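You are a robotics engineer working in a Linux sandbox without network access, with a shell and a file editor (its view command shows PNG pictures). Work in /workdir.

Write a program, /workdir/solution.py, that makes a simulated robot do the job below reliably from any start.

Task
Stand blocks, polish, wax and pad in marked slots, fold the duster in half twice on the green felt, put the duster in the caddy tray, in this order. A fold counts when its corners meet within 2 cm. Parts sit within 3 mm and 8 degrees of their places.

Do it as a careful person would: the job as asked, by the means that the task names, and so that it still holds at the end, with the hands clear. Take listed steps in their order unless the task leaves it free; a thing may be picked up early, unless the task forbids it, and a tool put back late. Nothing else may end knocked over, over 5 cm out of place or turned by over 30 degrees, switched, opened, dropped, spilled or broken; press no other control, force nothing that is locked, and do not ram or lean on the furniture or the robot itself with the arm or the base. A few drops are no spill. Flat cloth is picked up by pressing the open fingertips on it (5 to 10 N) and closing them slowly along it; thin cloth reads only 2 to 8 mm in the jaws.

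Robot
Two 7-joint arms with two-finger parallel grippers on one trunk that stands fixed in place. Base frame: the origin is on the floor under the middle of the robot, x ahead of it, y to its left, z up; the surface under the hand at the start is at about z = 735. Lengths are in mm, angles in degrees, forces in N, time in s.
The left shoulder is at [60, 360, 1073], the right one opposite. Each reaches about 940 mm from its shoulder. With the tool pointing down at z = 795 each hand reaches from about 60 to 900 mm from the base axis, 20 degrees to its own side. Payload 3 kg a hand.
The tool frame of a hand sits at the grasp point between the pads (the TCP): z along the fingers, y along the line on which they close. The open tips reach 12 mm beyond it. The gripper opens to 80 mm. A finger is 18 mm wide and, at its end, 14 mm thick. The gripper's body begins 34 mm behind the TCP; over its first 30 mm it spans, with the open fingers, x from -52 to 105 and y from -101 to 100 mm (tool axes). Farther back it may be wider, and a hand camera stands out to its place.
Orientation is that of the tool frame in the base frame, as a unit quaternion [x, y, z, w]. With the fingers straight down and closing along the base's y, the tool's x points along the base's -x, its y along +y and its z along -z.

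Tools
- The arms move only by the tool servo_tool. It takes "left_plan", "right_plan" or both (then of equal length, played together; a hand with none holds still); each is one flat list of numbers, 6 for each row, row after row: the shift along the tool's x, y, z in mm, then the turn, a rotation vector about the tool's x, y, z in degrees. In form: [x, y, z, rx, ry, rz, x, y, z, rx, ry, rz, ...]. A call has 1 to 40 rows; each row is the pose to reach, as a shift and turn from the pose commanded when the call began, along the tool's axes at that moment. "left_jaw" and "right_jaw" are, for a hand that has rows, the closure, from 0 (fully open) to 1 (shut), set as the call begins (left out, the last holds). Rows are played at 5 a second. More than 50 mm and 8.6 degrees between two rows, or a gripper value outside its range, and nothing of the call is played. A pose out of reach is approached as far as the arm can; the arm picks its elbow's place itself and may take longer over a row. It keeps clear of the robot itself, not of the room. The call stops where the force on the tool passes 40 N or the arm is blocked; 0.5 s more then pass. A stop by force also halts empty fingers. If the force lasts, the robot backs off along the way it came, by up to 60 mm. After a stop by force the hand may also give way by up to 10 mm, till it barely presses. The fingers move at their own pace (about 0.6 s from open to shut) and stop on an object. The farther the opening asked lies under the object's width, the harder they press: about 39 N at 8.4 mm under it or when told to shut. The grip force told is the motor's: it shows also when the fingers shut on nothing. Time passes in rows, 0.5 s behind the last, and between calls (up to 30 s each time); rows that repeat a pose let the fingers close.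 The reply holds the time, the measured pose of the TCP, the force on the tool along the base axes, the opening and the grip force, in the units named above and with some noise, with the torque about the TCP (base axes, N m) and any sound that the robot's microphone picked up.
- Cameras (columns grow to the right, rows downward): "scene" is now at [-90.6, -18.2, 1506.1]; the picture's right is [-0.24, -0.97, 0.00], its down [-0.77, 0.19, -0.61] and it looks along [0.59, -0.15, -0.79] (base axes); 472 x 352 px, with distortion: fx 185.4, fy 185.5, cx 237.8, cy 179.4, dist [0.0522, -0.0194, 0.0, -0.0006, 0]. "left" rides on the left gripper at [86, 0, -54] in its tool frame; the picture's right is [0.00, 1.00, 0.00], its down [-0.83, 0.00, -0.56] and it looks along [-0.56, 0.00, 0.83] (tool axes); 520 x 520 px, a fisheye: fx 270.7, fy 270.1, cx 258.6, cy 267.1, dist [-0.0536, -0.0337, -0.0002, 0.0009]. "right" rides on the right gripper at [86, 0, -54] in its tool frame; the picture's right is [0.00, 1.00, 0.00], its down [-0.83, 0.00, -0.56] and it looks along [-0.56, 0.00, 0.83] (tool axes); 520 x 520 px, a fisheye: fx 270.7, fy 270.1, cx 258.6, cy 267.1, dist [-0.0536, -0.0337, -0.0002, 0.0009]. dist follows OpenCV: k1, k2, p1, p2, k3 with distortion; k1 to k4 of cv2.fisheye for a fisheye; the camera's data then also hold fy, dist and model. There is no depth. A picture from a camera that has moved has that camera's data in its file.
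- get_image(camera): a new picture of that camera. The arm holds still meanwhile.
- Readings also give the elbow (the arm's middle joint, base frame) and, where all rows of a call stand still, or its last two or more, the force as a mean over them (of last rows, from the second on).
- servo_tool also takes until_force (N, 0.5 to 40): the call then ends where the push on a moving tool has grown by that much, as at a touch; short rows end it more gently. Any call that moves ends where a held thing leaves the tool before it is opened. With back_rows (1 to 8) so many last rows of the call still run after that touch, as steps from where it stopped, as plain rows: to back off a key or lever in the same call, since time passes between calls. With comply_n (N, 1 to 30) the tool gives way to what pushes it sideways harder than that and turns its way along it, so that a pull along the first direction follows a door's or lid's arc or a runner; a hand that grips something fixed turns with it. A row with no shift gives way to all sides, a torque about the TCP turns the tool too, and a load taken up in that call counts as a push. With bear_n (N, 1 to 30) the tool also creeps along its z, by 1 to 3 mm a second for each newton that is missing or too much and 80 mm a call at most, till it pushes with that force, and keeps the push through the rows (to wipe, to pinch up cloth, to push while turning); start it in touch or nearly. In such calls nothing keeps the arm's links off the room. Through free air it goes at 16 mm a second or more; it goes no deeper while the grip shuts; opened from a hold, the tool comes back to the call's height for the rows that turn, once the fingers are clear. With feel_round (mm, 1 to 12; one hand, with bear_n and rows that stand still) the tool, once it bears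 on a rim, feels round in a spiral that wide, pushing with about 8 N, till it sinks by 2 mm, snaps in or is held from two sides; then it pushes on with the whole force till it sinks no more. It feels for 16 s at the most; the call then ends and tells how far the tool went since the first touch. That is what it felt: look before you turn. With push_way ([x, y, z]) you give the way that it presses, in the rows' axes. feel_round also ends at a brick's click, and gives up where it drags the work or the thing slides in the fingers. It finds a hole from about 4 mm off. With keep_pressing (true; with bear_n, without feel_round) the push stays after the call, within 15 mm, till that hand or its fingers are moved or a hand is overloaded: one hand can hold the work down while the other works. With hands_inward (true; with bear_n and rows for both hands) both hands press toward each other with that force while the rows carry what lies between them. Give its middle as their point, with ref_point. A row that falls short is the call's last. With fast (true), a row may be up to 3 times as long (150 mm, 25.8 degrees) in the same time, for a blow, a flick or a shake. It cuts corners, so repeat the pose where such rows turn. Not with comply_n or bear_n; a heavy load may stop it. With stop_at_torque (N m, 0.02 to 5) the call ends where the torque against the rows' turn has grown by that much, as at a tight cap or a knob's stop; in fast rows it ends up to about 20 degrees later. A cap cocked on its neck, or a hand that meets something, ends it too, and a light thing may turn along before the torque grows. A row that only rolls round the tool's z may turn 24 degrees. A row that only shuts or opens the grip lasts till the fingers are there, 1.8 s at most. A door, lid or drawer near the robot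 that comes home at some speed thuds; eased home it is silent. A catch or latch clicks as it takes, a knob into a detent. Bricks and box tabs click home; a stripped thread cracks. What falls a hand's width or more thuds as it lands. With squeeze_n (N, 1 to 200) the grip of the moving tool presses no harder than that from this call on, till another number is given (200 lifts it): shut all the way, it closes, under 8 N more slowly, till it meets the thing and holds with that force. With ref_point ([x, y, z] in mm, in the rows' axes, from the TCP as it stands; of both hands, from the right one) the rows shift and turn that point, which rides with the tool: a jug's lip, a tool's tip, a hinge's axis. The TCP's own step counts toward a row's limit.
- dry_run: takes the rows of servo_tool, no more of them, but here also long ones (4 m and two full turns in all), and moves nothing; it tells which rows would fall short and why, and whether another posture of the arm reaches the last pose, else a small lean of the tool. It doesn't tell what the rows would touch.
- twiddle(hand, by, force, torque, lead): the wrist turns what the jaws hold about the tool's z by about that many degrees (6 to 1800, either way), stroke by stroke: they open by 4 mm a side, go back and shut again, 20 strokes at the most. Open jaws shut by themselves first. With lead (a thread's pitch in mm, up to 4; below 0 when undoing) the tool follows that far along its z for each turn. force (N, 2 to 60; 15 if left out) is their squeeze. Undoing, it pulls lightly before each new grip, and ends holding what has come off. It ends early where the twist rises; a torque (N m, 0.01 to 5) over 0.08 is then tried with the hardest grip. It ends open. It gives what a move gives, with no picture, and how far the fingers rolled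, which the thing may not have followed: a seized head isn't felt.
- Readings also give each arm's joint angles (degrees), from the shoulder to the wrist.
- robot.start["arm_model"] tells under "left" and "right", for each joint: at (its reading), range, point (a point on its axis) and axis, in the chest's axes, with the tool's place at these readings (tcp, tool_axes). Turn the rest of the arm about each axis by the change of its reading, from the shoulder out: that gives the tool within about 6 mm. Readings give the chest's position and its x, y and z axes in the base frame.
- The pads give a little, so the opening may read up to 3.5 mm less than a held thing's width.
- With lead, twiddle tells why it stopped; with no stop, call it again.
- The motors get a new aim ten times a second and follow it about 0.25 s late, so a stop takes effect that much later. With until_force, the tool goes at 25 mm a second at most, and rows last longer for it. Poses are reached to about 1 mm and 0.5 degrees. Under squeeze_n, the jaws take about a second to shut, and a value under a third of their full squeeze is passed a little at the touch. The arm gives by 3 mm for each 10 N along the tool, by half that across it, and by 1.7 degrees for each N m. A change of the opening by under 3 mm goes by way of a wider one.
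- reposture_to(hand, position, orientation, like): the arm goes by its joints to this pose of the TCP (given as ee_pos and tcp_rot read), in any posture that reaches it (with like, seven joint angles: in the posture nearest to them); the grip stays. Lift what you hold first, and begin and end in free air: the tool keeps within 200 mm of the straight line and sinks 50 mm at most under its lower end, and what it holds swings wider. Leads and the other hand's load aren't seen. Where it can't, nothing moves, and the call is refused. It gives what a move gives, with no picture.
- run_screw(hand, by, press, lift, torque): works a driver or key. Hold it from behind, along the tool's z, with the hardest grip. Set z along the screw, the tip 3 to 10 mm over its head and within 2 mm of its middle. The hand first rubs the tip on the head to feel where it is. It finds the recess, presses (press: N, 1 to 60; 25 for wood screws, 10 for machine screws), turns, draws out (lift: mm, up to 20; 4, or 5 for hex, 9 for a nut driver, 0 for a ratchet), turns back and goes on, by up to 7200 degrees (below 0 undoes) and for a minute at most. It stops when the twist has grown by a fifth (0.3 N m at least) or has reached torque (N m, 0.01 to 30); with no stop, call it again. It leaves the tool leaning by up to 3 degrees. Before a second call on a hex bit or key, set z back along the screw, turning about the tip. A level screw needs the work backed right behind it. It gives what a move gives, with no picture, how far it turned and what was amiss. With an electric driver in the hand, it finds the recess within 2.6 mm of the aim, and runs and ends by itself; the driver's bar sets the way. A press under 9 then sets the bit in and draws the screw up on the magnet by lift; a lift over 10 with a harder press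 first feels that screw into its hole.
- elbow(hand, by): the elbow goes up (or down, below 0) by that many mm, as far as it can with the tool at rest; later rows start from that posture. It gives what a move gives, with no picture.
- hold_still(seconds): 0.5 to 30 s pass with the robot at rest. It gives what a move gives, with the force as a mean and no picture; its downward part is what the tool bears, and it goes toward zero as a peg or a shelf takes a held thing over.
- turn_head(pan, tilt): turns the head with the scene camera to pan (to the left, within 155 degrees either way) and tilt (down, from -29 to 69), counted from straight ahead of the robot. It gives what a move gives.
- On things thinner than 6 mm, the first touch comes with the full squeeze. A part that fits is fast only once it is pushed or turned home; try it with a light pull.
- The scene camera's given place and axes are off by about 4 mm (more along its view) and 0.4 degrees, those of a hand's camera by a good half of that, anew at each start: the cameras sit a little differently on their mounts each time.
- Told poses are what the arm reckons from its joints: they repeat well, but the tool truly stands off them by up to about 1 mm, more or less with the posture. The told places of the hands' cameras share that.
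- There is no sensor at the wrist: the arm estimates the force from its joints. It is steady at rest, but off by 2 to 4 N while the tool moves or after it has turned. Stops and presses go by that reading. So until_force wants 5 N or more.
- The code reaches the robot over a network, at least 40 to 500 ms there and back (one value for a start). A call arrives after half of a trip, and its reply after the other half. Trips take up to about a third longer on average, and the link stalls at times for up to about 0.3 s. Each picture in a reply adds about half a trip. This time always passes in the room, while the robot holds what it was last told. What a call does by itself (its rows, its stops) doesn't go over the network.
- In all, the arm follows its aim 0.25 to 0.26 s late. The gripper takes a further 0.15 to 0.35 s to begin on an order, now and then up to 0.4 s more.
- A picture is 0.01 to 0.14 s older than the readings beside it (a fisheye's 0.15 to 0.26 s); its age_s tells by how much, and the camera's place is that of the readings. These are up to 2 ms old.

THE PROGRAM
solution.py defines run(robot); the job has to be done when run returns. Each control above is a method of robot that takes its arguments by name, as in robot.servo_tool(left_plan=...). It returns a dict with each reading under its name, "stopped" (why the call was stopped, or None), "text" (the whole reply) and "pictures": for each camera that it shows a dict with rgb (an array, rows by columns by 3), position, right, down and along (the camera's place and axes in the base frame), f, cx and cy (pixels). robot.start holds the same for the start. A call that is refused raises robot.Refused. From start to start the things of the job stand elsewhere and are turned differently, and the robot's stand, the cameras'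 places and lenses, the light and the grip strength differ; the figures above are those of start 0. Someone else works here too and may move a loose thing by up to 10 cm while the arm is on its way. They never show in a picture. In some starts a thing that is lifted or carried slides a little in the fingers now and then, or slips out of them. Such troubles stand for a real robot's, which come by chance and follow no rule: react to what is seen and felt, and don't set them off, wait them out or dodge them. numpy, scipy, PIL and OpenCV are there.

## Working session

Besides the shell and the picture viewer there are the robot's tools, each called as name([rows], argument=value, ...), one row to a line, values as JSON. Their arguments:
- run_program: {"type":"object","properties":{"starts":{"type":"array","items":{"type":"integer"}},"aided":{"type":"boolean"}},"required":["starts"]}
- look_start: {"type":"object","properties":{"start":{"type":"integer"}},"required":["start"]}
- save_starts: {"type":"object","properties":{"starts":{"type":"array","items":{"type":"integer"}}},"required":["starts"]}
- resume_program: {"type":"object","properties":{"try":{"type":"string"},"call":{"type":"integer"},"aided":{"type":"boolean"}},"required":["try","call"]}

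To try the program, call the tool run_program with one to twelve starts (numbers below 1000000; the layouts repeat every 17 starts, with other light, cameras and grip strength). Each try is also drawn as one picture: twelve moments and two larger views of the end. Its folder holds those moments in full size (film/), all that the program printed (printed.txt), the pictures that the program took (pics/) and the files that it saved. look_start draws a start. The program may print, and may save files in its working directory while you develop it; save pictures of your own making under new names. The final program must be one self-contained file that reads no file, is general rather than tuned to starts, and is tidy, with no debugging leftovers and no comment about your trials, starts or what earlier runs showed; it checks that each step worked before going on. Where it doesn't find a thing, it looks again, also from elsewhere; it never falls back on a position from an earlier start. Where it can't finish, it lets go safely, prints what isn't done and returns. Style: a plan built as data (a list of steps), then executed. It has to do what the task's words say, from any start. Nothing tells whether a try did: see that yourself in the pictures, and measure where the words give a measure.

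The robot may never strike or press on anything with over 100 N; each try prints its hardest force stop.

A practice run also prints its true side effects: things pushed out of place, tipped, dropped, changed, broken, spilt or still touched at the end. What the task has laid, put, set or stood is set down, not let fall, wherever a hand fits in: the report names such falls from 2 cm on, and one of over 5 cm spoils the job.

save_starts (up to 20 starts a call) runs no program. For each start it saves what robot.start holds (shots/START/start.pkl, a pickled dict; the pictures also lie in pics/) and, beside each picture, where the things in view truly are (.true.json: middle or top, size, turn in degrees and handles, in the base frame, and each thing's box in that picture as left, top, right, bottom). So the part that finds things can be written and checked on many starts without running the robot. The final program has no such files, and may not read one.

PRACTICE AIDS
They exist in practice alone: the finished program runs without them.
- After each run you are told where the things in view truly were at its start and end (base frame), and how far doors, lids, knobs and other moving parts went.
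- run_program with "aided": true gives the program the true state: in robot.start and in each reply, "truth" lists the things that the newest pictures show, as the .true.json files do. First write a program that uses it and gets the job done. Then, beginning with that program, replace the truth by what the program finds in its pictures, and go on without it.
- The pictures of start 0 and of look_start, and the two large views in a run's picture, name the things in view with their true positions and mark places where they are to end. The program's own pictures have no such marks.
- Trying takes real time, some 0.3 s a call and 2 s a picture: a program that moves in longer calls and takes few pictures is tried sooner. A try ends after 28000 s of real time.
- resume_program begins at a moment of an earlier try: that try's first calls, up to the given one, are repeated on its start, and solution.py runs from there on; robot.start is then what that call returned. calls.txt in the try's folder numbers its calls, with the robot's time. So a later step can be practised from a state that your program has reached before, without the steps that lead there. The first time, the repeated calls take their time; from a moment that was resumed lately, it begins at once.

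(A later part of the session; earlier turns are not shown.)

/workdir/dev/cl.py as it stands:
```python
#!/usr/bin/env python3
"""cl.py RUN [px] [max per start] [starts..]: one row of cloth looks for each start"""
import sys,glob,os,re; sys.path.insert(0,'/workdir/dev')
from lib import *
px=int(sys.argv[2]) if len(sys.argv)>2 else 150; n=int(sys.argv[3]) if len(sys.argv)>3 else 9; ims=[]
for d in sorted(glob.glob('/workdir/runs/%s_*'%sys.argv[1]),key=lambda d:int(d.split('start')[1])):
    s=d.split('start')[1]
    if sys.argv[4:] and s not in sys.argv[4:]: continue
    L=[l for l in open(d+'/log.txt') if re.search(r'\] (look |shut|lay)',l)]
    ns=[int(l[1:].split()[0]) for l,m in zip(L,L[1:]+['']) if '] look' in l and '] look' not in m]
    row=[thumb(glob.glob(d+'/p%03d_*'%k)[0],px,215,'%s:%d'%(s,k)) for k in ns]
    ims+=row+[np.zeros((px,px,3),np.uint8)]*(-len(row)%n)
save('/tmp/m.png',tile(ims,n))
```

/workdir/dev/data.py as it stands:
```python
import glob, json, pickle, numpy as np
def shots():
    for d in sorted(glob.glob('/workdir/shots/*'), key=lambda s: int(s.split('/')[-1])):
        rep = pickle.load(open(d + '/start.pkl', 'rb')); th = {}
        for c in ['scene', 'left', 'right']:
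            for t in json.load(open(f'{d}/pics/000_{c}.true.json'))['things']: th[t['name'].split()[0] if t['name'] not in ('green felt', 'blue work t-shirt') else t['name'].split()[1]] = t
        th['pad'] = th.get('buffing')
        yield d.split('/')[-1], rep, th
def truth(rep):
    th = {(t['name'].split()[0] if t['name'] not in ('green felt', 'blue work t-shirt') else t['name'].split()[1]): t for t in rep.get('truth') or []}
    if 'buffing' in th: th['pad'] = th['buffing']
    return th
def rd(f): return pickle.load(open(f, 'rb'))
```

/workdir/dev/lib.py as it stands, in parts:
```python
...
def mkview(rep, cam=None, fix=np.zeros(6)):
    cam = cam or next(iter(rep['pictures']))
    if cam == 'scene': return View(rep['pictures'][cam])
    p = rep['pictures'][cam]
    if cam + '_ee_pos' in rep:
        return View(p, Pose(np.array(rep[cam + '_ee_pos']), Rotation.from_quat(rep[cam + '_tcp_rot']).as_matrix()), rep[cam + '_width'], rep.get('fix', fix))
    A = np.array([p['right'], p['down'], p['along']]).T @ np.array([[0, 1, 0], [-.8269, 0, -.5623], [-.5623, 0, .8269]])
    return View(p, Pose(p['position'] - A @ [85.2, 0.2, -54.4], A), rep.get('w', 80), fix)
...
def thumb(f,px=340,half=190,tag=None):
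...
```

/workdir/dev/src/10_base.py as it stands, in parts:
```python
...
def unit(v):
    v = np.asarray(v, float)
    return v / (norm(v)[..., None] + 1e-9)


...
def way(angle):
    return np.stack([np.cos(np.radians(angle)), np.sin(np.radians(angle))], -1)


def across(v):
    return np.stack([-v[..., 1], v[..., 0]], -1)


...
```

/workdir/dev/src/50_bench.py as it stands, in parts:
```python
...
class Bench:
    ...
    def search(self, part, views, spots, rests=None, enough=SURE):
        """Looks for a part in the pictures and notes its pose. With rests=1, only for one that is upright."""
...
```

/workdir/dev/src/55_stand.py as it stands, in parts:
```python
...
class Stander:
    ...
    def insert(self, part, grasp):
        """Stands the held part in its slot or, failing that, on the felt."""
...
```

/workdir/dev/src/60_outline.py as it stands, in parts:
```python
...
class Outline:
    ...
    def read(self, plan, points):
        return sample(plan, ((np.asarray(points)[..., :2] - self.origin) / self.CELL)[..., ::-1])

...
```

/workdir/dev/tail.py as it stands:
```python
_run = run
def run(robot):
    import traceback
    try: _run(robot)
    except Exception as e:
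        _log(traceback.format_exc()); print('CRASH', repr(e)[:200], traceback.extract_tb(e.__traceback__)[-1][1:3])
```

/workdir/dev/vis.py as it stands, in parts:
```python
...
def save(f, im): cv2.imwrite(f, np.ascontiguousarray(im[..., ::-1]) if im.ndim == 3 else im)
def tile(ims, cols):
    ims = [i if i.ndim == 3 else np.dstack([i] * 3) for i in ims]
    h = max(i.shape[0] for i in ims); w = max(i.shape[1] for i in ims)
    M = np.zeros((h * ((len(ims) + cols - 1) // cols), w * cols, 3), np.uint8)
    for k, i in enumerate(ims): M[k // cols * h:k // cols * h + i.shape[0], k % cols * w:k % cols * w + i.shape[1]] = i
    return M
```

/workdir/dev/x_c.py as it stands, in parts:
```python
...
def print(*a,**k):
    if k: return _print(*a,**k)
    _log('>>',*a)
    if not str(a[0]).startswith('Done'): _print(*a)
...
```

```bash
cd /workdir/dev; ./sm.py 060; ./cl.py 060 125 12
```

```text
060_start35 983s w2229: PARTS@189(355s) j9.7 j2.9 j0.0 j2.0 t301 j0.0 j2.3 j2.3 t244 j2.9 j2.0 t215 j12.2 j6.1 j2.2 j2.0 t244 j2.2/2.3 t173 j2.0 j2.0 t346 CRASH@456 !@456 CRASH TimeoutError('cloth time limit') (2107, '_gu<148 355 208 134 79 247|286 120 136 254 >
060_start36 994s w2078: PARTS@190(399s) j5.2 j2.9 j0.0 j1.6 t294 j2.0/2.5 t214 j2.0 j5.2 j2.1 t347 j8.1/3.1 j2.3 t167 j2.1 j2.9 t269 j2.1/2.1 t154 CRASH@414 !@414 CRASH TimeoutError('cloth time limit') (2107, '_gu<235 73 216 237 319 170|234 324 60 236 >
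060_start37 924s w1979: PARTS@159(309s) j2.7 j1.8 t250 slip@210 j0.0/3.0 j1.8 t193 j1.8/1.8 t167 FORCE@259 FORCE@260 FORCE@262 j1.8/1.8 t179 j1.8 j0.0 j1.5 t284 meet@328 meet@335 j1.8/2.7 meet@351 t177 j1.8 FORCE@383 FORCE@385 FORCE@386 j1.5 t319 j1.8/2.1 t213 CRASH@420 !@420 CRASH TimeoutError('cloth time limit') (2107, '_gu<246 63 228 202 351 263|251 355 36 278 >
060_start38 984s w2233: PARTS@158(349s) j2.9 j1.9 t269 j0.0/1.9 j1.9 t169 j1.7/2.7 t286 j2.0/2.0 t208 slip@286 j1.9 j2.0 t310 j1.9/5.3 j2.6 t196 j1.9/2.0 t194 j1.9 j3.1 t287 CRASH@404 !@404 CRASH TimeoutError('cloth time limit') (2107, '_gu<189 353 164 212 62 156|343 261 128 31 >
060_start39 930s w1834: PARTS@174(347s) j2.1 j1.8 t263 j1.8/2.1 t168 j1.8/1.8 t235 FORCE@265 FORCE@267 j1.8/1.8 t238 FLAT@282 j1.8/1.8 F1@303<283 292 18 4 282 290|144 299 149 303 > j1.8 meet@321 !@322  the hands did not keep hold of the duster.<283 292 18 4 282 290|144 295 146 304 > meet@330 j1.8/1.8 t213 FORCE@362 j1.8/1.8 t238 FLAT@377 j1.8/1.8 F1@398<286 293 16 4 286 292|144 300 149 305 > j1.8 meet@416 !@417  the hands did not keep hold of the duster.<286 293 16 4 286 292|144 301 150 305 > CRASH@421 !@421 CRASH TimeoutError('cloth time limit') (2107, '_gu<286 293 16 4 286 292|144 301 150 305 >
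060_start41 929s w1990: slip@116 PARTS@190(348s) slip@206 j3.0 j2.3 t244 meet@241 j2.0 j2.0 t240 FLAT@286 j2.0/2.0 F1@307<13 300 289 293 282 8|139 299 148 296 > j2.0 j3.3 !@341  the corners of the second fold do not meet.<22 35 14 17 5 18|135 162 145 147 > j2.0 j0.0 j2.0 t348 j2.0/3.0 t209 j2.0/2.6 t147 j2.0/2.0 t154 CRASH@456 !@456 CRASH TimeoutError('cloth time limit') (2107, '_gu<141 307 242 258 319 252|253 239 218 267 >
060_start42 895s w1935: PARTS@163(316s) slip@177 j2.0 j0.0 j2.0 t296 j2.5/2.0 t196 j1.8/2.9 t262 j1.8/2.0 t205 j2.0 j2.0 t280 j1.8/2.5 t215 j2.0/9.5 j2.2 t181 j2.0/2.2 t219 FLAT@392 j1.8/2.0 CRASH@411 !@411 CRASH TimeoutError('cloth time limit') (2107, '_gu<288 376 240 224 359 283|286 257 296 266 >
060_start44 939s w2013: PARTS@166(350s) j2.0 j0.0 j1.8 t287 j1.4/2.1 t186 FORCE@246 j2.0/2.2 t155 j0.0/2.0 j2.0 t194 FLAT@294 j2.0/2.0 F1@315<283 293 10 5 281 292|146 295 149 295 > j0.0 j2.2 j5.0 !@361  the corners of the second fold do not meet.<17 18 13 26 36 25|126 155 138 155 > j2.0 j0.0 j1.8 t348 CRASH@411 !@411 CRASH TimeoutError('cloth time limit') (2107, '_gu<139 18 154 235 370 219|263 159 177 282 >
060_start46 973s w2029: PARTS@163(354s) j2.0 j2.5 t258 meet@210 meet@219 j2.0/11.7 j2.3 t205 j2.0 j2.0 t333 j2.2/1.8 t193 j1.7 j1.8 t305 j2.0/1.8 t236 FORCE@382 FORCE@384 j1.8/0.0 FORCE@391 j2.0 t232 CRASH@406 !@406 CRASH TimeoutError('cloth time limit') (2107, '_gu<218 379 264 290 332 232|260 263 295 263 >
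060_start47 970s w2122: PARTS@204(377s) j8.7 j6.1 j2.6 j5.8 slip@266 slip@267 j2.9 t219 j2.0 j1.7 t288 j2.0/2.0 t237 FLAT@339 j2.0/1.9 F1@360<295 301 6 16 283 289|147 300 149 300 > j1.9 j3.1 !@394  the corners of the second fold do not meet.<20 21 1 20 6 8|143 164 135 145 > j2.0 j2.0 t347 j1.9/2.0 t198 FLAT@459 j2.0/2.0 CRASH@478 !@478 CRASH TimeoutError('cloth time limit') (2107, '_gu<247 375 281 263 383 282|279 262 292 283 >
060_start49 870s w1949: PARTS@156(289s) j2.6 j2.0 t283 j2.0/2.2 t181 j2.0/2.6 t163 FORCE@246 FORCE@249 j1.8/2.6 t211 j2.0 j0.0 j2.0 t347 j2.0/2.3 t197 j2.0 j2.9 t249 j2.3 j1.8 t242 CRASH@407 !@407 CRASH TimeoutError('cloth time limit') (2107, '_gu<191 181 99 10 183 173|230 151 158 108 >
060_start50 900s w1866: PARTS@186(334s) j2.6 j0.0 j0.0 j1.9 t310 slip@260 j2.6/2.2 t189 j1.9/1.9 t246 FLAT@294 j1.9/1.9 F1@315<4 292 293 294 295 2|146 299 147 300 > j3.5 meet@333 !@334  the hands did not keep hold of the duster.<4 292 293 294 295 2|146 300 148 300 > meet@342 j1.9/1.9 t227 FLAT@368 j1.9/1.9 F1@389<3 299 296 290 286 12|144 296 148 303 > j1.9 j2.6 !@423  the corners of the second fold do not meet.<13 24 10 12 13 21|141 161 140 142 > j2.2 j1.9 t311 CRASH@463 !@463 CRASH TimeoutError('cloth time limit') (2107, '_gu<117 59 139 220 284 163|281 115 50 319 >
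```

View /tmp/m.png

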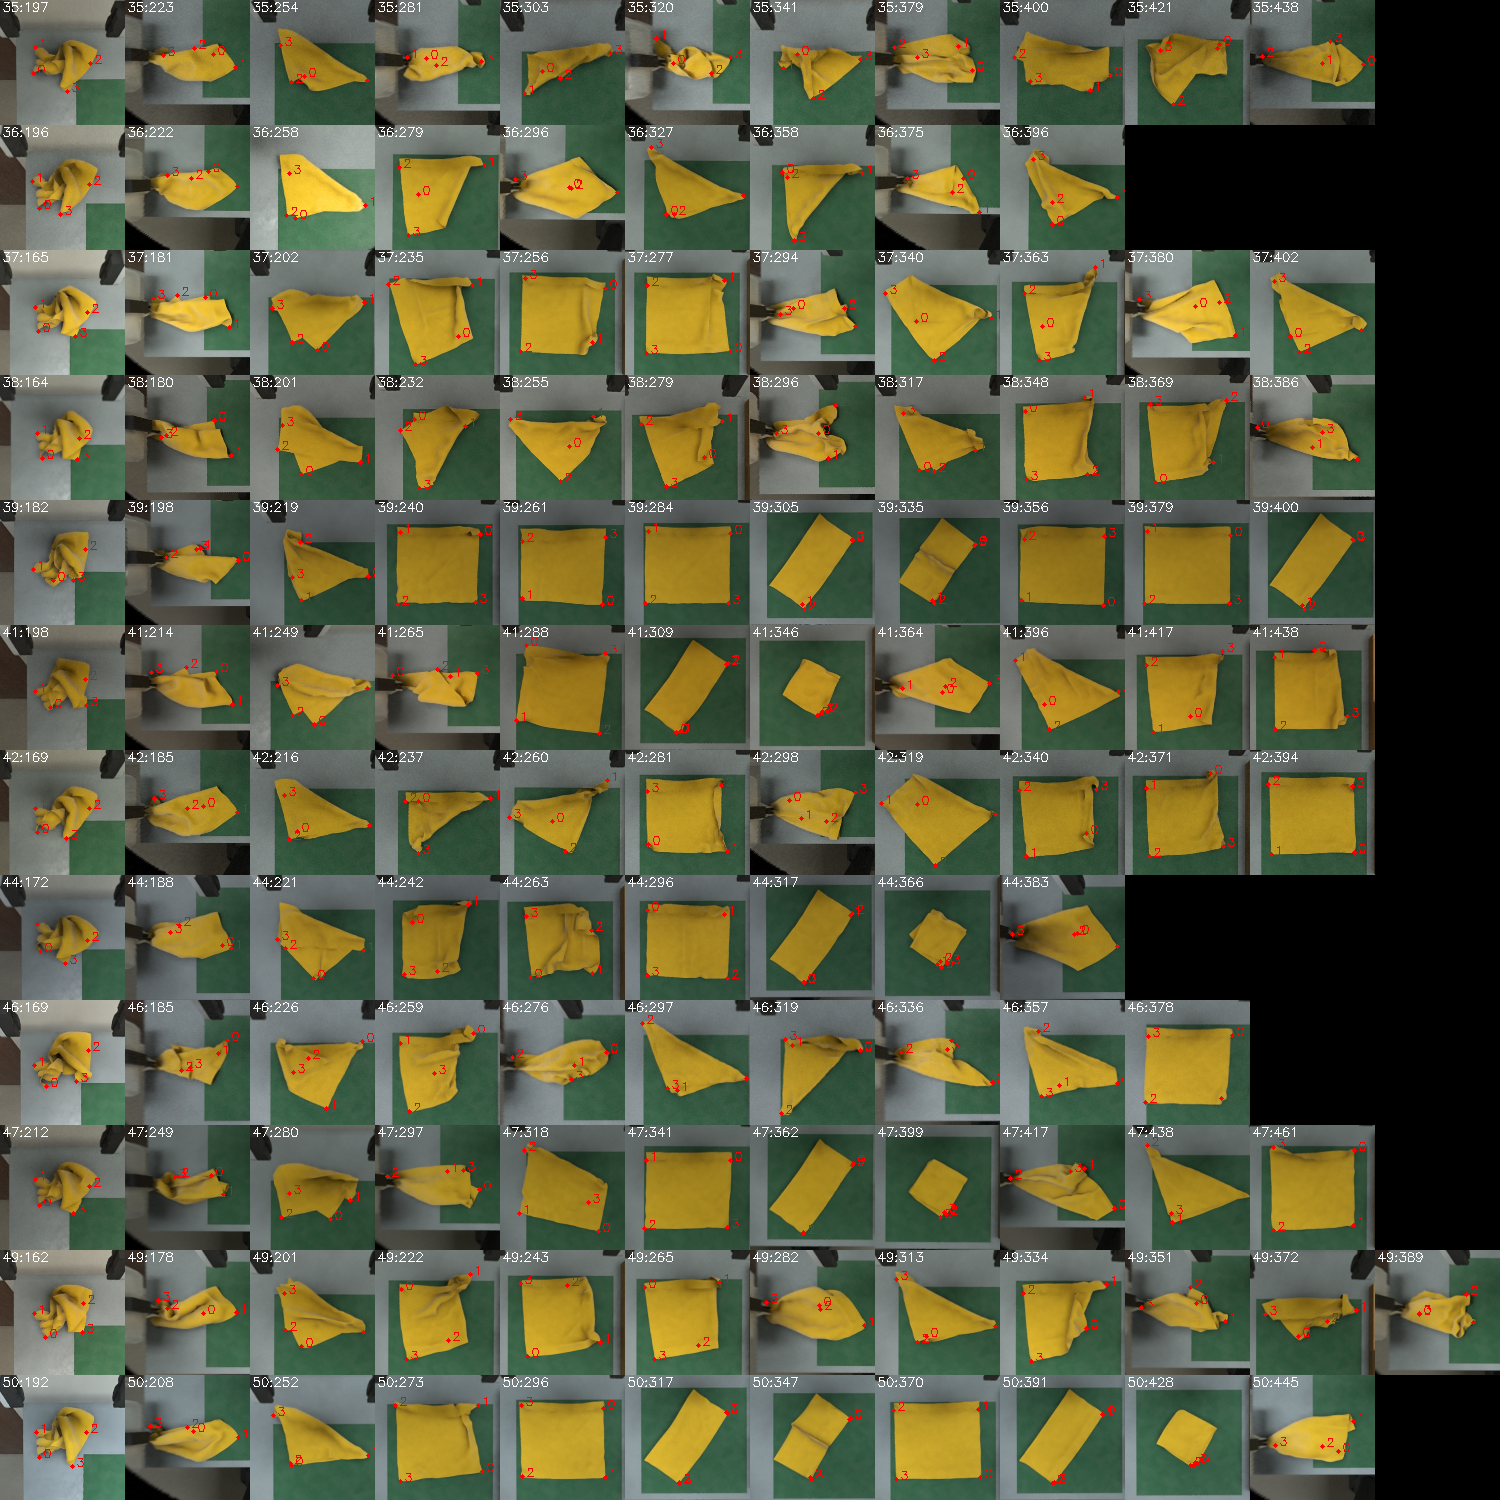

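```bash
cd /workdir/dev
cat > f2.py <<'E'
#!/usr/bin/env python3
"""f2.py RUN [px]: corners through fold 2, and its pictures"""
import sys,glob,re,json; sys.path.insert(0,'/workdir/dev')
from lib import *
ims=[]; px=int(sys.argv[2]) if len(sys.argv)>2 else 240; N=5
for d in sorted(glob.glob('/workdir/runs/%s_*'%sys.argv[1])):
    L=open(d+'/log.txt').read().split('\n')
    for i,l in enumerate(L):
        if 'Done: fold the duster in half.' not in l: continue
        j=next((k for k in range(i+1,len(L)) if '>>' in L[k]),len(L)); S=L[i:j]
        if not any('after lay' in s for s in S): continue
        C=lambda s:np.array(json.loads(re.search(r'\[\[.*?\]\]',s).group(0)),float)[:,:2]; n=lambda s:int(s[1:].split()[0])
        sh=[np.array(re.findall(r'array\(\[([^\]]*)\]',s)[0].split(','),float)[:2] for s in S if '] shut True' in s]
        looks=[s for s in S if '] look' in s]; rs=[s for s in S if 'after reach' in s]; ss=[s for s in S if 'after shut' in s]; lay=[s for s in S if 'after lay' in s][0]
        c0=C(looks[0]); u=way(145); o=np.argsort(c0@u); u=unit(c0[o[2:]].sum(0)-c0[o[:2]].sum(0))
        if (o[0]-o[2])%2==0: o[2:]=o[:1:-1]
        fr=lambda c,p,u:' '.join('%d,%d'%((k-p)@u,(k-p)@across(u)) for k in c[o])
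        print(d[-2:],n(l),o,'F1',fr(c0,sh[-2],u),'| ridge',fr(C(rs[-1]),sh[-1],u),'| shut',fr(C(ss[-1]),sh[-1],u),'| laid',fr(C(lay),C(lay).mean(0),way(145)),'| end',fr(C(looks[-1]),C(lay).mean(0),way(145)))
        for s in (rs[-1],ss[-1],lay):
            r=rd(glob.glob(d+'/p%03d_*'%n(s))[0]); ims.append(cv2.resize(mkview(r).rgb[200:440,140:380],(px,px),interpolation=cv2.INTER_CUBIC))
        ims.insert(-3,thumb(glob.glob(d+'/p%03d_*'%n(ss[-2]))[0],px,100,d[-2:]))
        ims.append(thumb(glob.glob(d+'/p%03d_*'%n(looks[-1]))[0],px,115))
save('/tmp/m.png',tile(ims,N))
E
chmod +x f2.py; ./f2.py 060; grep -h "would meet" ../runs/060_*/log.txt | sed -E 's/ +/ /g; s/\(row [0-9]+: the arm would meet//; s/ and [0-9.]+ degrees//' | cut -c1-220
```

```text
41 307 [2 3 1 0] F1 -148,126 -141,124 140,129 151,121 | ridge -117,20 -113,22 116,9 131,7 | shut -109,24 -111,21 104,14 127,10 | laid -13,9 1,-1 -5,0 17,-8 | end -13,9 0,0 -4,0 16,-7
44 315 [2 1 3 0] F1 -148,125 -137,124 143,125 145,123 | ridge -126,-4 -121,0 121,7 128,12 | shut -122,-1 -119,0 98,20 122,15 | laid -4,-9 9,-12 -14,15 10,6 | end -5,-10 7,-15 -16,12 7,2
47 360 [0 3 1 2] F1 -150,128 -138,128 144,127 150,129 | ridge -134,11 -122,7 122,20 124,17 | shut -133,11 -111,12 113,24 113,20 | laid 15,-3 -5,-3 -4,2 -5,4 | end 14,-4 -5,-3 -4,2 -4,4
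50 389 [0 1 3 2] F1 -148,130 -144,129 141,132 151,127 | ridge -114,23 -117,23 121,5 137,3 | shut -113,23 -115,24 112,10 132,6 | laid -7,8 4,0 -8,0 10,-6 | end -7,9 3,1 -7,0 12,-4
[328 699s w1431] stop: ['left hand out of reach, approached as far as the arm can: row 2  the other arm; short by 5.0 mm)'] [ 473. -117. 870.] 43.8/0N [ 604. -263. 870.] 43.8/0N [ 12 37 40 108 -32 47 18] [ -5 19 15 127 -
[335 716s w1447] stop: ['left hand out of reach, approached as far as the arm can: row 2  the other arm; short by 4.0 mm)'] [ 481. -128. 870.] 43.8/0N [ 604. -274. 870.] 43.8/0N [ 13 39 40 104 -33 49 18] [ -8 19 17 127 -
[351 750s w1530] stop: ['left hand out of reach, approached as far as the arm can: row 2  the other arm; short by 8.0 mm)'] [ 465. -113. 902.] 1.8/39N [ 563. -250. 908.] 2.7/39N [ 12 32 41 110 -27 49 14] [-66 45 80 130 -
[321 701s w1282] stop: ['right hand out of reach, approached as far as the arm can: row 4  the other arm; short by 8.0 mm)'] [509. -56. 870.] 43.4/0N [ 27 39 2 110 20 33 -114] [ 56 17 -20 135 29 20 -44]
[330 722s w1309] stop: ['left hand out of reach, approached as far as the arm can: row 1  the other arm; short by 7.0 mm)'] [436. 24. 870.] 43.9/0N [604. -96. 871.] 43.4/0N [ 33 13 8 136 -4 32 9] [ 25 25 1 115 -1 39 -118
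[416 920s w1823] stop: ['right hand out of reach, approached as far as the arm can: row 4  the other arm; short by 23.0 mm)'] [500. -64. 871.] 43.9/0N [ 37 40 -8 109 30 36 -121] [ 54 15 -18 138 27 18 -42]
[241 466s w763] stop: ['left hand out of reach, approached as far as the arm can: row 2  the other arm; short by 11.0 mm)'] [584. -16. 870.] 43.6/0N [ 683. -149. 870.] 43.9/0N [ 13 34 24 105 -19 45 -6] [ -1 35 22 102 -18
[210 480s w738] stop: ['left hand out of reach, approached as far as the arm can: row 2  the other arm; short by 17.0 mm)'] [ 440. -148. 869.] 43.9/0N [ 622. -241. 870.] 43.8/0N [ 25 34 30 108 -23 45 40] [ -42 37 56 119 
[219 503s w764] stop: ['left hand out of reach, approached as far as the arm can: row 2  the other arm; short by 19.0 mm)'] [ 450. -149. 870.] 43.9/0N [ 613. -234. 870.] 43.8/0N [ 24 35 31 106 -24 46 39] [ -53 52 71 119 
[333 633s w1181] stop: ['right hand out of reach, approached as far as the arm can: row 4  the other arm; short by 11.0 mm)'] [553. -63. 869.] 43.8/0N [ 28 45 -2 100 21 39 -114] [ 40 20 -8 129 20 22 -41]
[342 652s w1204] stop: ['left hand out of reach, approached as far as the arm can: row 1  the other arm; short by 9.0 mm)'] [478. 13. 870.] 43.5/0N [653. -98. 869.] 43.8/0N [ 39 17 0 129 -1 34 8] [ 13 32 12 105 -10 44 -1
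```

View /tmp/m.png

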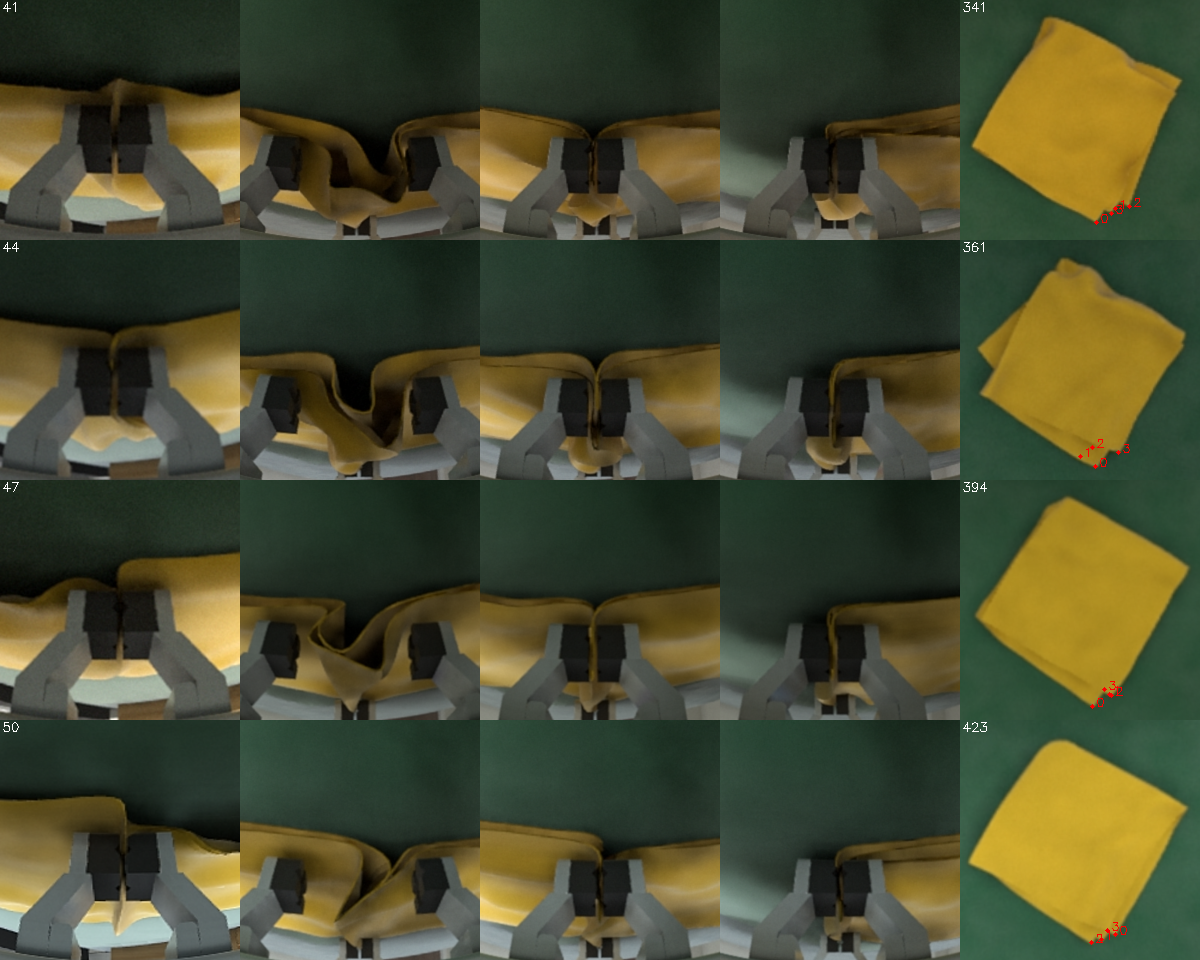

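```bash
cd /workdir && ls dev dev/src && wc -l dev/src/*.py && cat dev/mk.sh
```

```text
dev:
base0.py
cl.py
crop.py
data.py
dbg.py
e1.py
e2.py
e3.py
ed.py
f2.py
jaws.py
lg.sh
lib.py
mk.sh
mock.py
mont.py
show.sh
sl.sh
sm.py
src
t1.py
t2.py
t3.py
t4.py
t5.py
t6.py
t7.py
t8.py
t9.py
tail.py
top.py
vis.py
x_c.py
x_drop.py
x_e.py
x_e1.py
x_fold.py
x_parts.py
zoom.py

dev/src:
10_base.py
20_view.py
25_parts.py
30_caddy.py
40_arms.py
50_bench.py
55_stand.py
60_outline.py
62_cloth_hands.py
65_duster.py
90_plan.py
   114 dev/src/10_base.py
   233 dev/src/20_view.py
   222 dev/src/25_parts.py
   105 dev/src/30_caddy.py
   217 dev/src/40_arms.py
   242 dev/src/50_bench.py
   287 dev/src/55_stand.py
   161 dev/src/60_outline.py
   107 dev/src/62_cloth_hands.py
   252 dev/src/65_duster.py
    44 dev/src/90_plan.py
  1984 total
#!/bin/bash
# mk.sh [extra files]: builds ../solution.py from src/ plus development extras
cd /workdir/dev; python3 - "$@" <<'PY'
import glob, sys
s = '\n\n\n'.join(open(f).read().strip('\n') for f in sorted(glob.glob('src/*.py')) + sys.argv[1:] + (['tail.py'] if sys.argv[1:] else [])) + '\n'
compile(s, 'solution.py', 'exec'); open('../solution.py', 'w').write(s); print(s.count('\n'), 'lines')
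PY
date
```

```bash
cd /workdir && cat dev/src/60_outline.py dev/src/62_cloth_hands.py
```

```text
# ---------------------------------------------------------------- seeing the duster

DUSTER_SIDE = 290.0


def fit_line(points):
    """A point and the direction, from the first towards the last, of the line that most of the points lie on."""
    weights = np.ones(len(points))
    for scale in (12.0, 6.0, 3.0, 2.0, 2.0):
        middle = np.average(points, 0, weights)
        along = np.linalg.svd((points - middle) * np.sqrt(weights)[:, None], full_matrices=False)[2][0]
        weights = 1 / (1 + ((points - middle) @ across(along) / scale) ** 2) ** 2
    return middle, along * np.sign(along @ (points[-1] - points[0]))


def crossing(first, second):
    (start, along), (other, other_along) = first, second
    return start + along * ((other - start) @ across(other_along)) / (along @ across(other_along) + 1e-9)


@dataclass
class Corner:
    tip: np.ndarray
    inward: np.ndarray
    angle: float
    sharpness: float  # 1 where two straight edges meet in a point

    @property
    def likeness(self):
        """How much it looks like one of the cloth's own corners, from 0 to 1."""
        return self.sharpness * ramp(self.angle, 135, 100) * ramp(self.angle, -10, 80)

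    def inside(self, depth):
        return self.tip + self.inward * depth


class Outline:
    """The duster's outline on the table, from pictures taken above it."""
    CELL = 2.0

    def __init__(self, views, spots, hidden_by=()):
        self.origin = spots[0, 0, :2]
        yellow, warmth = np.full((2, *spots.shape[:2]), np.inf)
        for view in views:
            pixels = view.project(spots)
            unseen = np.where(sample(view.clear_of(hidden_by), pixels) > 0.9, 0.0, np.inf)
            yellow = np.minimum(yellow, sample(view.colour("yellow"), pixels) + unseen)
            warmth = np.minimum(warmth, sample(view.rgb @ np.float32((1, 0, -1)), pixels) + unseen)
        seen = np.isfinite(yellow)
        self.shade = sample(views[-1].tones[..., 0], views[-1].project(spots))
        self.warmth = np.where(seen, warmth, 0.0).astype(np.float32)
        patches, _ = ndimage.label(ndimage.binary_opening(seen & (yellow > 0.5)))
        self.mask = ndimage.binary_fill_holes(patches == 1 + np.bincount(patches.ravel(), minlength=2)[1:].argmax())
        self.points = spots[self.mask][:, :2]
        self.share = len(self.points) * (self.CELL / DUSTER_SIDE) ** 2
        self.is_whole = self.share > 0.1 and (ndimage.binary_dilation(self.mask, iterations=2) & ~seen).sum() < 25

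    @cached_property
    def rim(self):
        """Points round the outline, anticlockwise and 2 mm apart, where the colour is halfway to the ground's."""
        def evened(ring):
            ring = ndimage.gaussian_filter1d(ring, 1.0, axis=0, mode="wrap")
            along = np.r_[0.0, np.cumsum(norm(np.diff(ring, axis=0)))]
            return np.column_stack([np.interp(np.arange(0, along[-1], 2.0), along, values) for values in ring.T])

        contours, _ = cv2.findContours(self.mask.astype(np.uint8), cv2.RETR_EXTERNAL, cv2.CHAIN_APPROX_NONE)
        rim = evened(self.origin + contours[0][:, 0, ::-1] * self.CELL)
        inward = across(unit(np.roll(rim, -3, 0) - np.roll(rim, 3, 0)))
        cuts = self.read(self.warmth, rim[:, None] + np.arange(-5.5, 6.0)[:, None] * inward[:, None])
        ground, cloth = cuts[:, :1], cuts[:, -1:]
        shifts = np.where(cloth[:, 0] > ground[:, 0] + 20, 6.0 - ramp(cuts, ground, cloth + 1e-3).sum(1), 0.0)
        return evened(rim + shifts[:, None] * inward)

    def read(self, plan, points):
        return sample(plan, ((np.asarray(points)[..., :2] - self.origin) / self.CELL)[..., ::-1])

    @cached_property
    def depths(self):
        inside, outside = (ndimage.distance_transform_edt(mask) for mask in (self.mask, ~self.mask))
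        return ((inside - outside) * self.CELL).astype(np.float32)

    def depth(self, points):
        """How far inside the outline the points lie; below 0 outside it."""
        return self.read(self.depths, points)

    @cached_property
    def creases(self):
        """How sharply the shade changes at each spot of the cloth, from 0 to 1."""
        steepness = ndimage.gaussian_gradient_magnitude(self.shade, 0.8) / self.CELL
        return (ramp(steepness, 0.004, 0.03) * (self.depths > 6)).astype(np.float32)

    def corner_at(self, index):
        edges = [fit_line(np.take(self.rim, index + side * np.arange(4, 24), 0, mode="wrap")) for side in (1, -1)]
        (_, ahead), (_, behind) = edges
        angle, point = (heading(behind) - heading(ahead)) % 360, crossing(*edges)
        blunt = norm(point - self.rim[index]) * np.sin(np.radians(angle / 2))
        return Corner(point if blunt < 4.0 else self.rim[index], way(heading(ahead) + angle / 2), angle, ramp(blunt, 11, 3))

    @cached_property
    def corners(self):
        def angles(reach):
            ahead, behind = (np.roll(self.rim, side * reach, 0) - self.rim for side in (-1, 1))
            return np.degrees(np.arctan2((across(ahead) * behind).sum(1), (ahead * behind).sum(1))) % 360

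        blunt = (angles(7) + angles(20)) / 2
        tips = (blunt == ndimage.minimum_filter1d(blunt, 25, mode="wrap")) & (blunt < 148)
        return [self.corner_at(index) for index in np.flatnonzero(tips | (blunt == blunt.min()))]

    def quad(self, facing):
        """The four corners that span the largest area, anticlockwise from the side that looks most towards facing."""
        def area(corners):
            tips = np.array([corner.tip for corner in corners])
            return (across(tips) * np.roll(tips, -1, 0)).sum()

        corners = max(itertools.combinations_with_replacement(self.corners, 4), key=area)
        first = max(range(4), key=lambda i: across(unit(corners[i].tip - corners[i - 3].tip)) @ way(facing))
        return corners[first:] + corners[:first]

    def on_rim(self, point):
        """The point, moved square to the outline till it lies on it."""
        nearest = norm(self.rim - point).argmin()
        middle, along = fit_line(np.take(self.rim, nearest + np.arange(-14, 15), 0, mode="wrap"))
        return middle + along * ((point - middle) @ along)

    def is_straight(self, start, end, within=13.0):
        return abs(self.depth(np.linspace(start, end, 30))).max() < within

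    def near_sides(self):
        """The left and the right corner of each straight side that faces the robot and may be an edge of the cloth."""
        shortest = np.interp(self.share, (0.33, 0.36, 0.55, 0.65), (400, 205, 205, 170))
        return [(left, right) for left, right in itertools.permutations(self.corners, 2)
                if shortest < norm(right.tip - left.tip) < 315 and -125 < heading(right.tip - left.tip) < -25
                and self.is_straight(left.tip, right.tip, 28.0)
                and self.depth([(left.tip + right.tip) / 2 + 70 * across(unit(right.tip - left.tip))])[0] > 10]

    @cached_property
    def near_edge(self):
        return self.quad(180)[:2]

    def rung(self, distance):
        """The points of the left and the right side that lie so far from the corners of the near edge."""
        ends = []
        for corner, onward in zip(self.near_edge, (-1, 1)):
            side = np.roll(self.rim, -norm(self.rim - corner.tip).argmin(), 0)[::onward]
            point = side[(norm(side - corner.tip) > distance).argmax()]
            ends.append(corner.tip + unit(point - corner.tip) * distance)
        return np.array(ends)

    @property
    def is_flat(self):
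        """Whether the cloth lies open, but for a narrow hem at its far edge."""
        left, right = self.near_edge
        widths = [norm(np.subtract(*self.rung(distance))) for distance in (20, 80, 145, 190, 232)]
        return (self.share > 0.76 and min(left.likeness, right.likeness) > 0.6 and self.is_straight(left.tip, right.tip)
                and all(abs(width - DUSTER_SIDE) < 11 for width in widths))

    def is_rectangle(self, facing, width, depth):
        """Whether it has four straight sides with lengths within these ranges: across facing, and along it."""
        tips = [corner.tip for corner in self.quad(facing)]
        return all(self.is_straight(tips[i], tips[i - 3]) and low < norm(tips[i] - tips[i - 3]) < high
                   for i, (low, high) in enumerate((width, depth, width, depth)))
# ---------------------------------------------------------------- holding cloth

def hand_pair(middle, z, gap, axis=-90.0, pitch=0.0):
    """Both tools back to back on a line that runs from the left one towards axis, their jaws closing across it."""
    return {hand: tool_pose(at(middle[:2] - SIDE[hand] * gap / 2 * way(axis), z), axis + 90 - 90 * SIDE[hand], pitch)
            for hand in HANDS}


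class ClothHands:
    """Takes hold of cloth, moves it and lets it go. Tools are given as a pose for each hand that takes part."""
    OPENING = 44.0

    def __init__(self, arms, bench):
        self.arms, self.bench = arms, bench

    def holds(self, hand, thickest=16.0):
        return 1.1 < self.arms.opening(hand) < thickest

    def holders(self):
        return [hand for hand in HANDS if self.holds(hand)]

    def span(self):
        """The middle between the hands, how far they are apart and the heading from the left to the right one."""
        left, right = (self.arms.pose(hand).place for hand in HANDS)
        return (left + right) / 2, norm((right - left)[:2]), heading(right - left)

    def hovering(self, tool, gap):
        """The tool's pose with the fingertips that far over the ground."""
        tips = tool(at(grid((-9, 9), (-36, 0, 36)), TIP))
        return tool.shifted((gap + (self.bench.ground(tips) - tips)[..., 2].max()) * UP)

    def has_room(self, hand, tool):
        tool, parts = self.hovering(tool, 4.0), np.vstack([*self.bench.clouds().values()])
        return self.bench.fits(hand, tool, self.OPENING) and hand_clearance(tool, self.OPENING, parts) > 12.0

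    def reach(self, tools, gap):
        """Brings open hands over their places, each from its own side, and down to gap. Tells if they got there."""
        arms = self.arms
        apart = np.subtract(*(tools.get(hand, arms.pose(hand)).place[:2] for hand in HANDS))
        aside = at(unit(apart), 0.0) * max(270.0 - norm(apart), 0.0) / len(tools)
        above = {hand: tool.at_height(TRAVEL_Z) for hand, tool in tools.items()}
        if not arms.travel({hand: tool.shifted(SIDE[hand] * aside) for hand, tool in above.items()}, self.OPENING):
            return False
        arms.follow({hand: line(arms.pose(hand), above[hand]) + line(above[hand], self.hovering(tool, gap + 24), 25.0)
                     + [self.hovering(tool, gap + extra) for extra in (12, 4, 0, 0)]
                     for hand, tool in tools.items()}, squeeze_n=200)
        return all(arms.is_at(hand, self.hovering(tool, gap)) for hand, tool in tools.items())

    def shut(self, hands):
        self.arms.grip(hands, 5.0)
        self.arms.grip(hands, 0.0, 4)
        return all(map(self.holds, hands))

    def pinch(self, tools):
        """Presses the open fingertips on flat cloth and closes them bit by bit. Tells whether all hands hold it."""
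        arms = self.arms
        if not self.reach(tools, 5.0):
            return False
        misread = max(-np.dot(arms.readings[f"{hand}_contact_force"], tool.axes[:, 2]) for hand, tool in tools.items())
        trying = tools
        for press, widths in ((6.0, (36, 29, 22)), (8.0, (36, 29, 22, 15)), (9.0, (36, 29, 22, 15, 8))):
            if trying is not tools:
                arms.move(trying)
                arms.grip(trying, self.OPENING)
            press += float(np.clip(misread, 0.0, 4.0))
            arms.grip(trying, None, 5, bear_n=press)
            for width in widths:
                arms.grip(trying, width, bear_n=press)
            arms.move({hand: arms.pose(hand).shifted(5.0 * UP) for hand in trying})
            self.shut(trying)
            trying = {hand: self.hovering(tools[hand], 8.0) for hand in trying if not self.holds(hand, 5.0)}
            if not trying:
                break
        return all(map(self.holds, tools))

    def clamp(self, hand, tool, gap):
        """Shuts the jaws on a ridge of the cloth without pressing on it. Tells whether they hold it."""
        return self.reach({hand: tool}, gap) and self.shut([hand])

    def carry(self, tools, step=15.0):
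        """Moves hands that hold the cloth. Tells whether they all got there with it."""
        for _ in range(4):
            stopped = self.arms.move(tools, step)
            if not stopped or not all(map(self.holds, tools)):
                break
        return not stopped and all(map(self.holds, tools))

    def tauten(self):
        """Draws the hands apart till the cloth pulls on them, and eases off. Gives how far apart they are then."""
        middle, _, axis = self.span()
        self.arms.move(hand_pair(middle, middle[2], 1.22 * DUSTER_SIDE, axis), 2.5, until_force=5.0)
        gap = self.span()[1] - 5.0
        self.arms.move(hand_pair(middle, middle[2], gap, axis))
        return gap

    def lay(self, tools_at, drop):
        """Lays cloth that hangs down by drop, drawing it along. tools_at(distance, z) gives the poses that far on."""
        return all(self.carry(tools_at(distance, FELT_Z + height), step)
                   for distance, height, step in ((0, drop + 12, 15), (70, drop - 37, 10), (drop + 35, 19, 12)))

    def release(self, hands, onward=(0.0, 0.0)):
        """Opens the jaws and lifts them out with a stroke onward, which tips over what they held."""
        arms = self.arms
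        arms.grip(hands, max(20.0, *map(arms.opening, hands)), 3)
        aside = {hand: arms.pose(hand).shifted(at(onward, 19.0)) for hand in hands}
        arms.follow({hand: line(arms.pose(hand), tool, 8.0) + line(tool, tool.at_height(max(tool.place[2], TRAVEL_Z)), 25.0)
                     for hand, tool in aside.items()})
```

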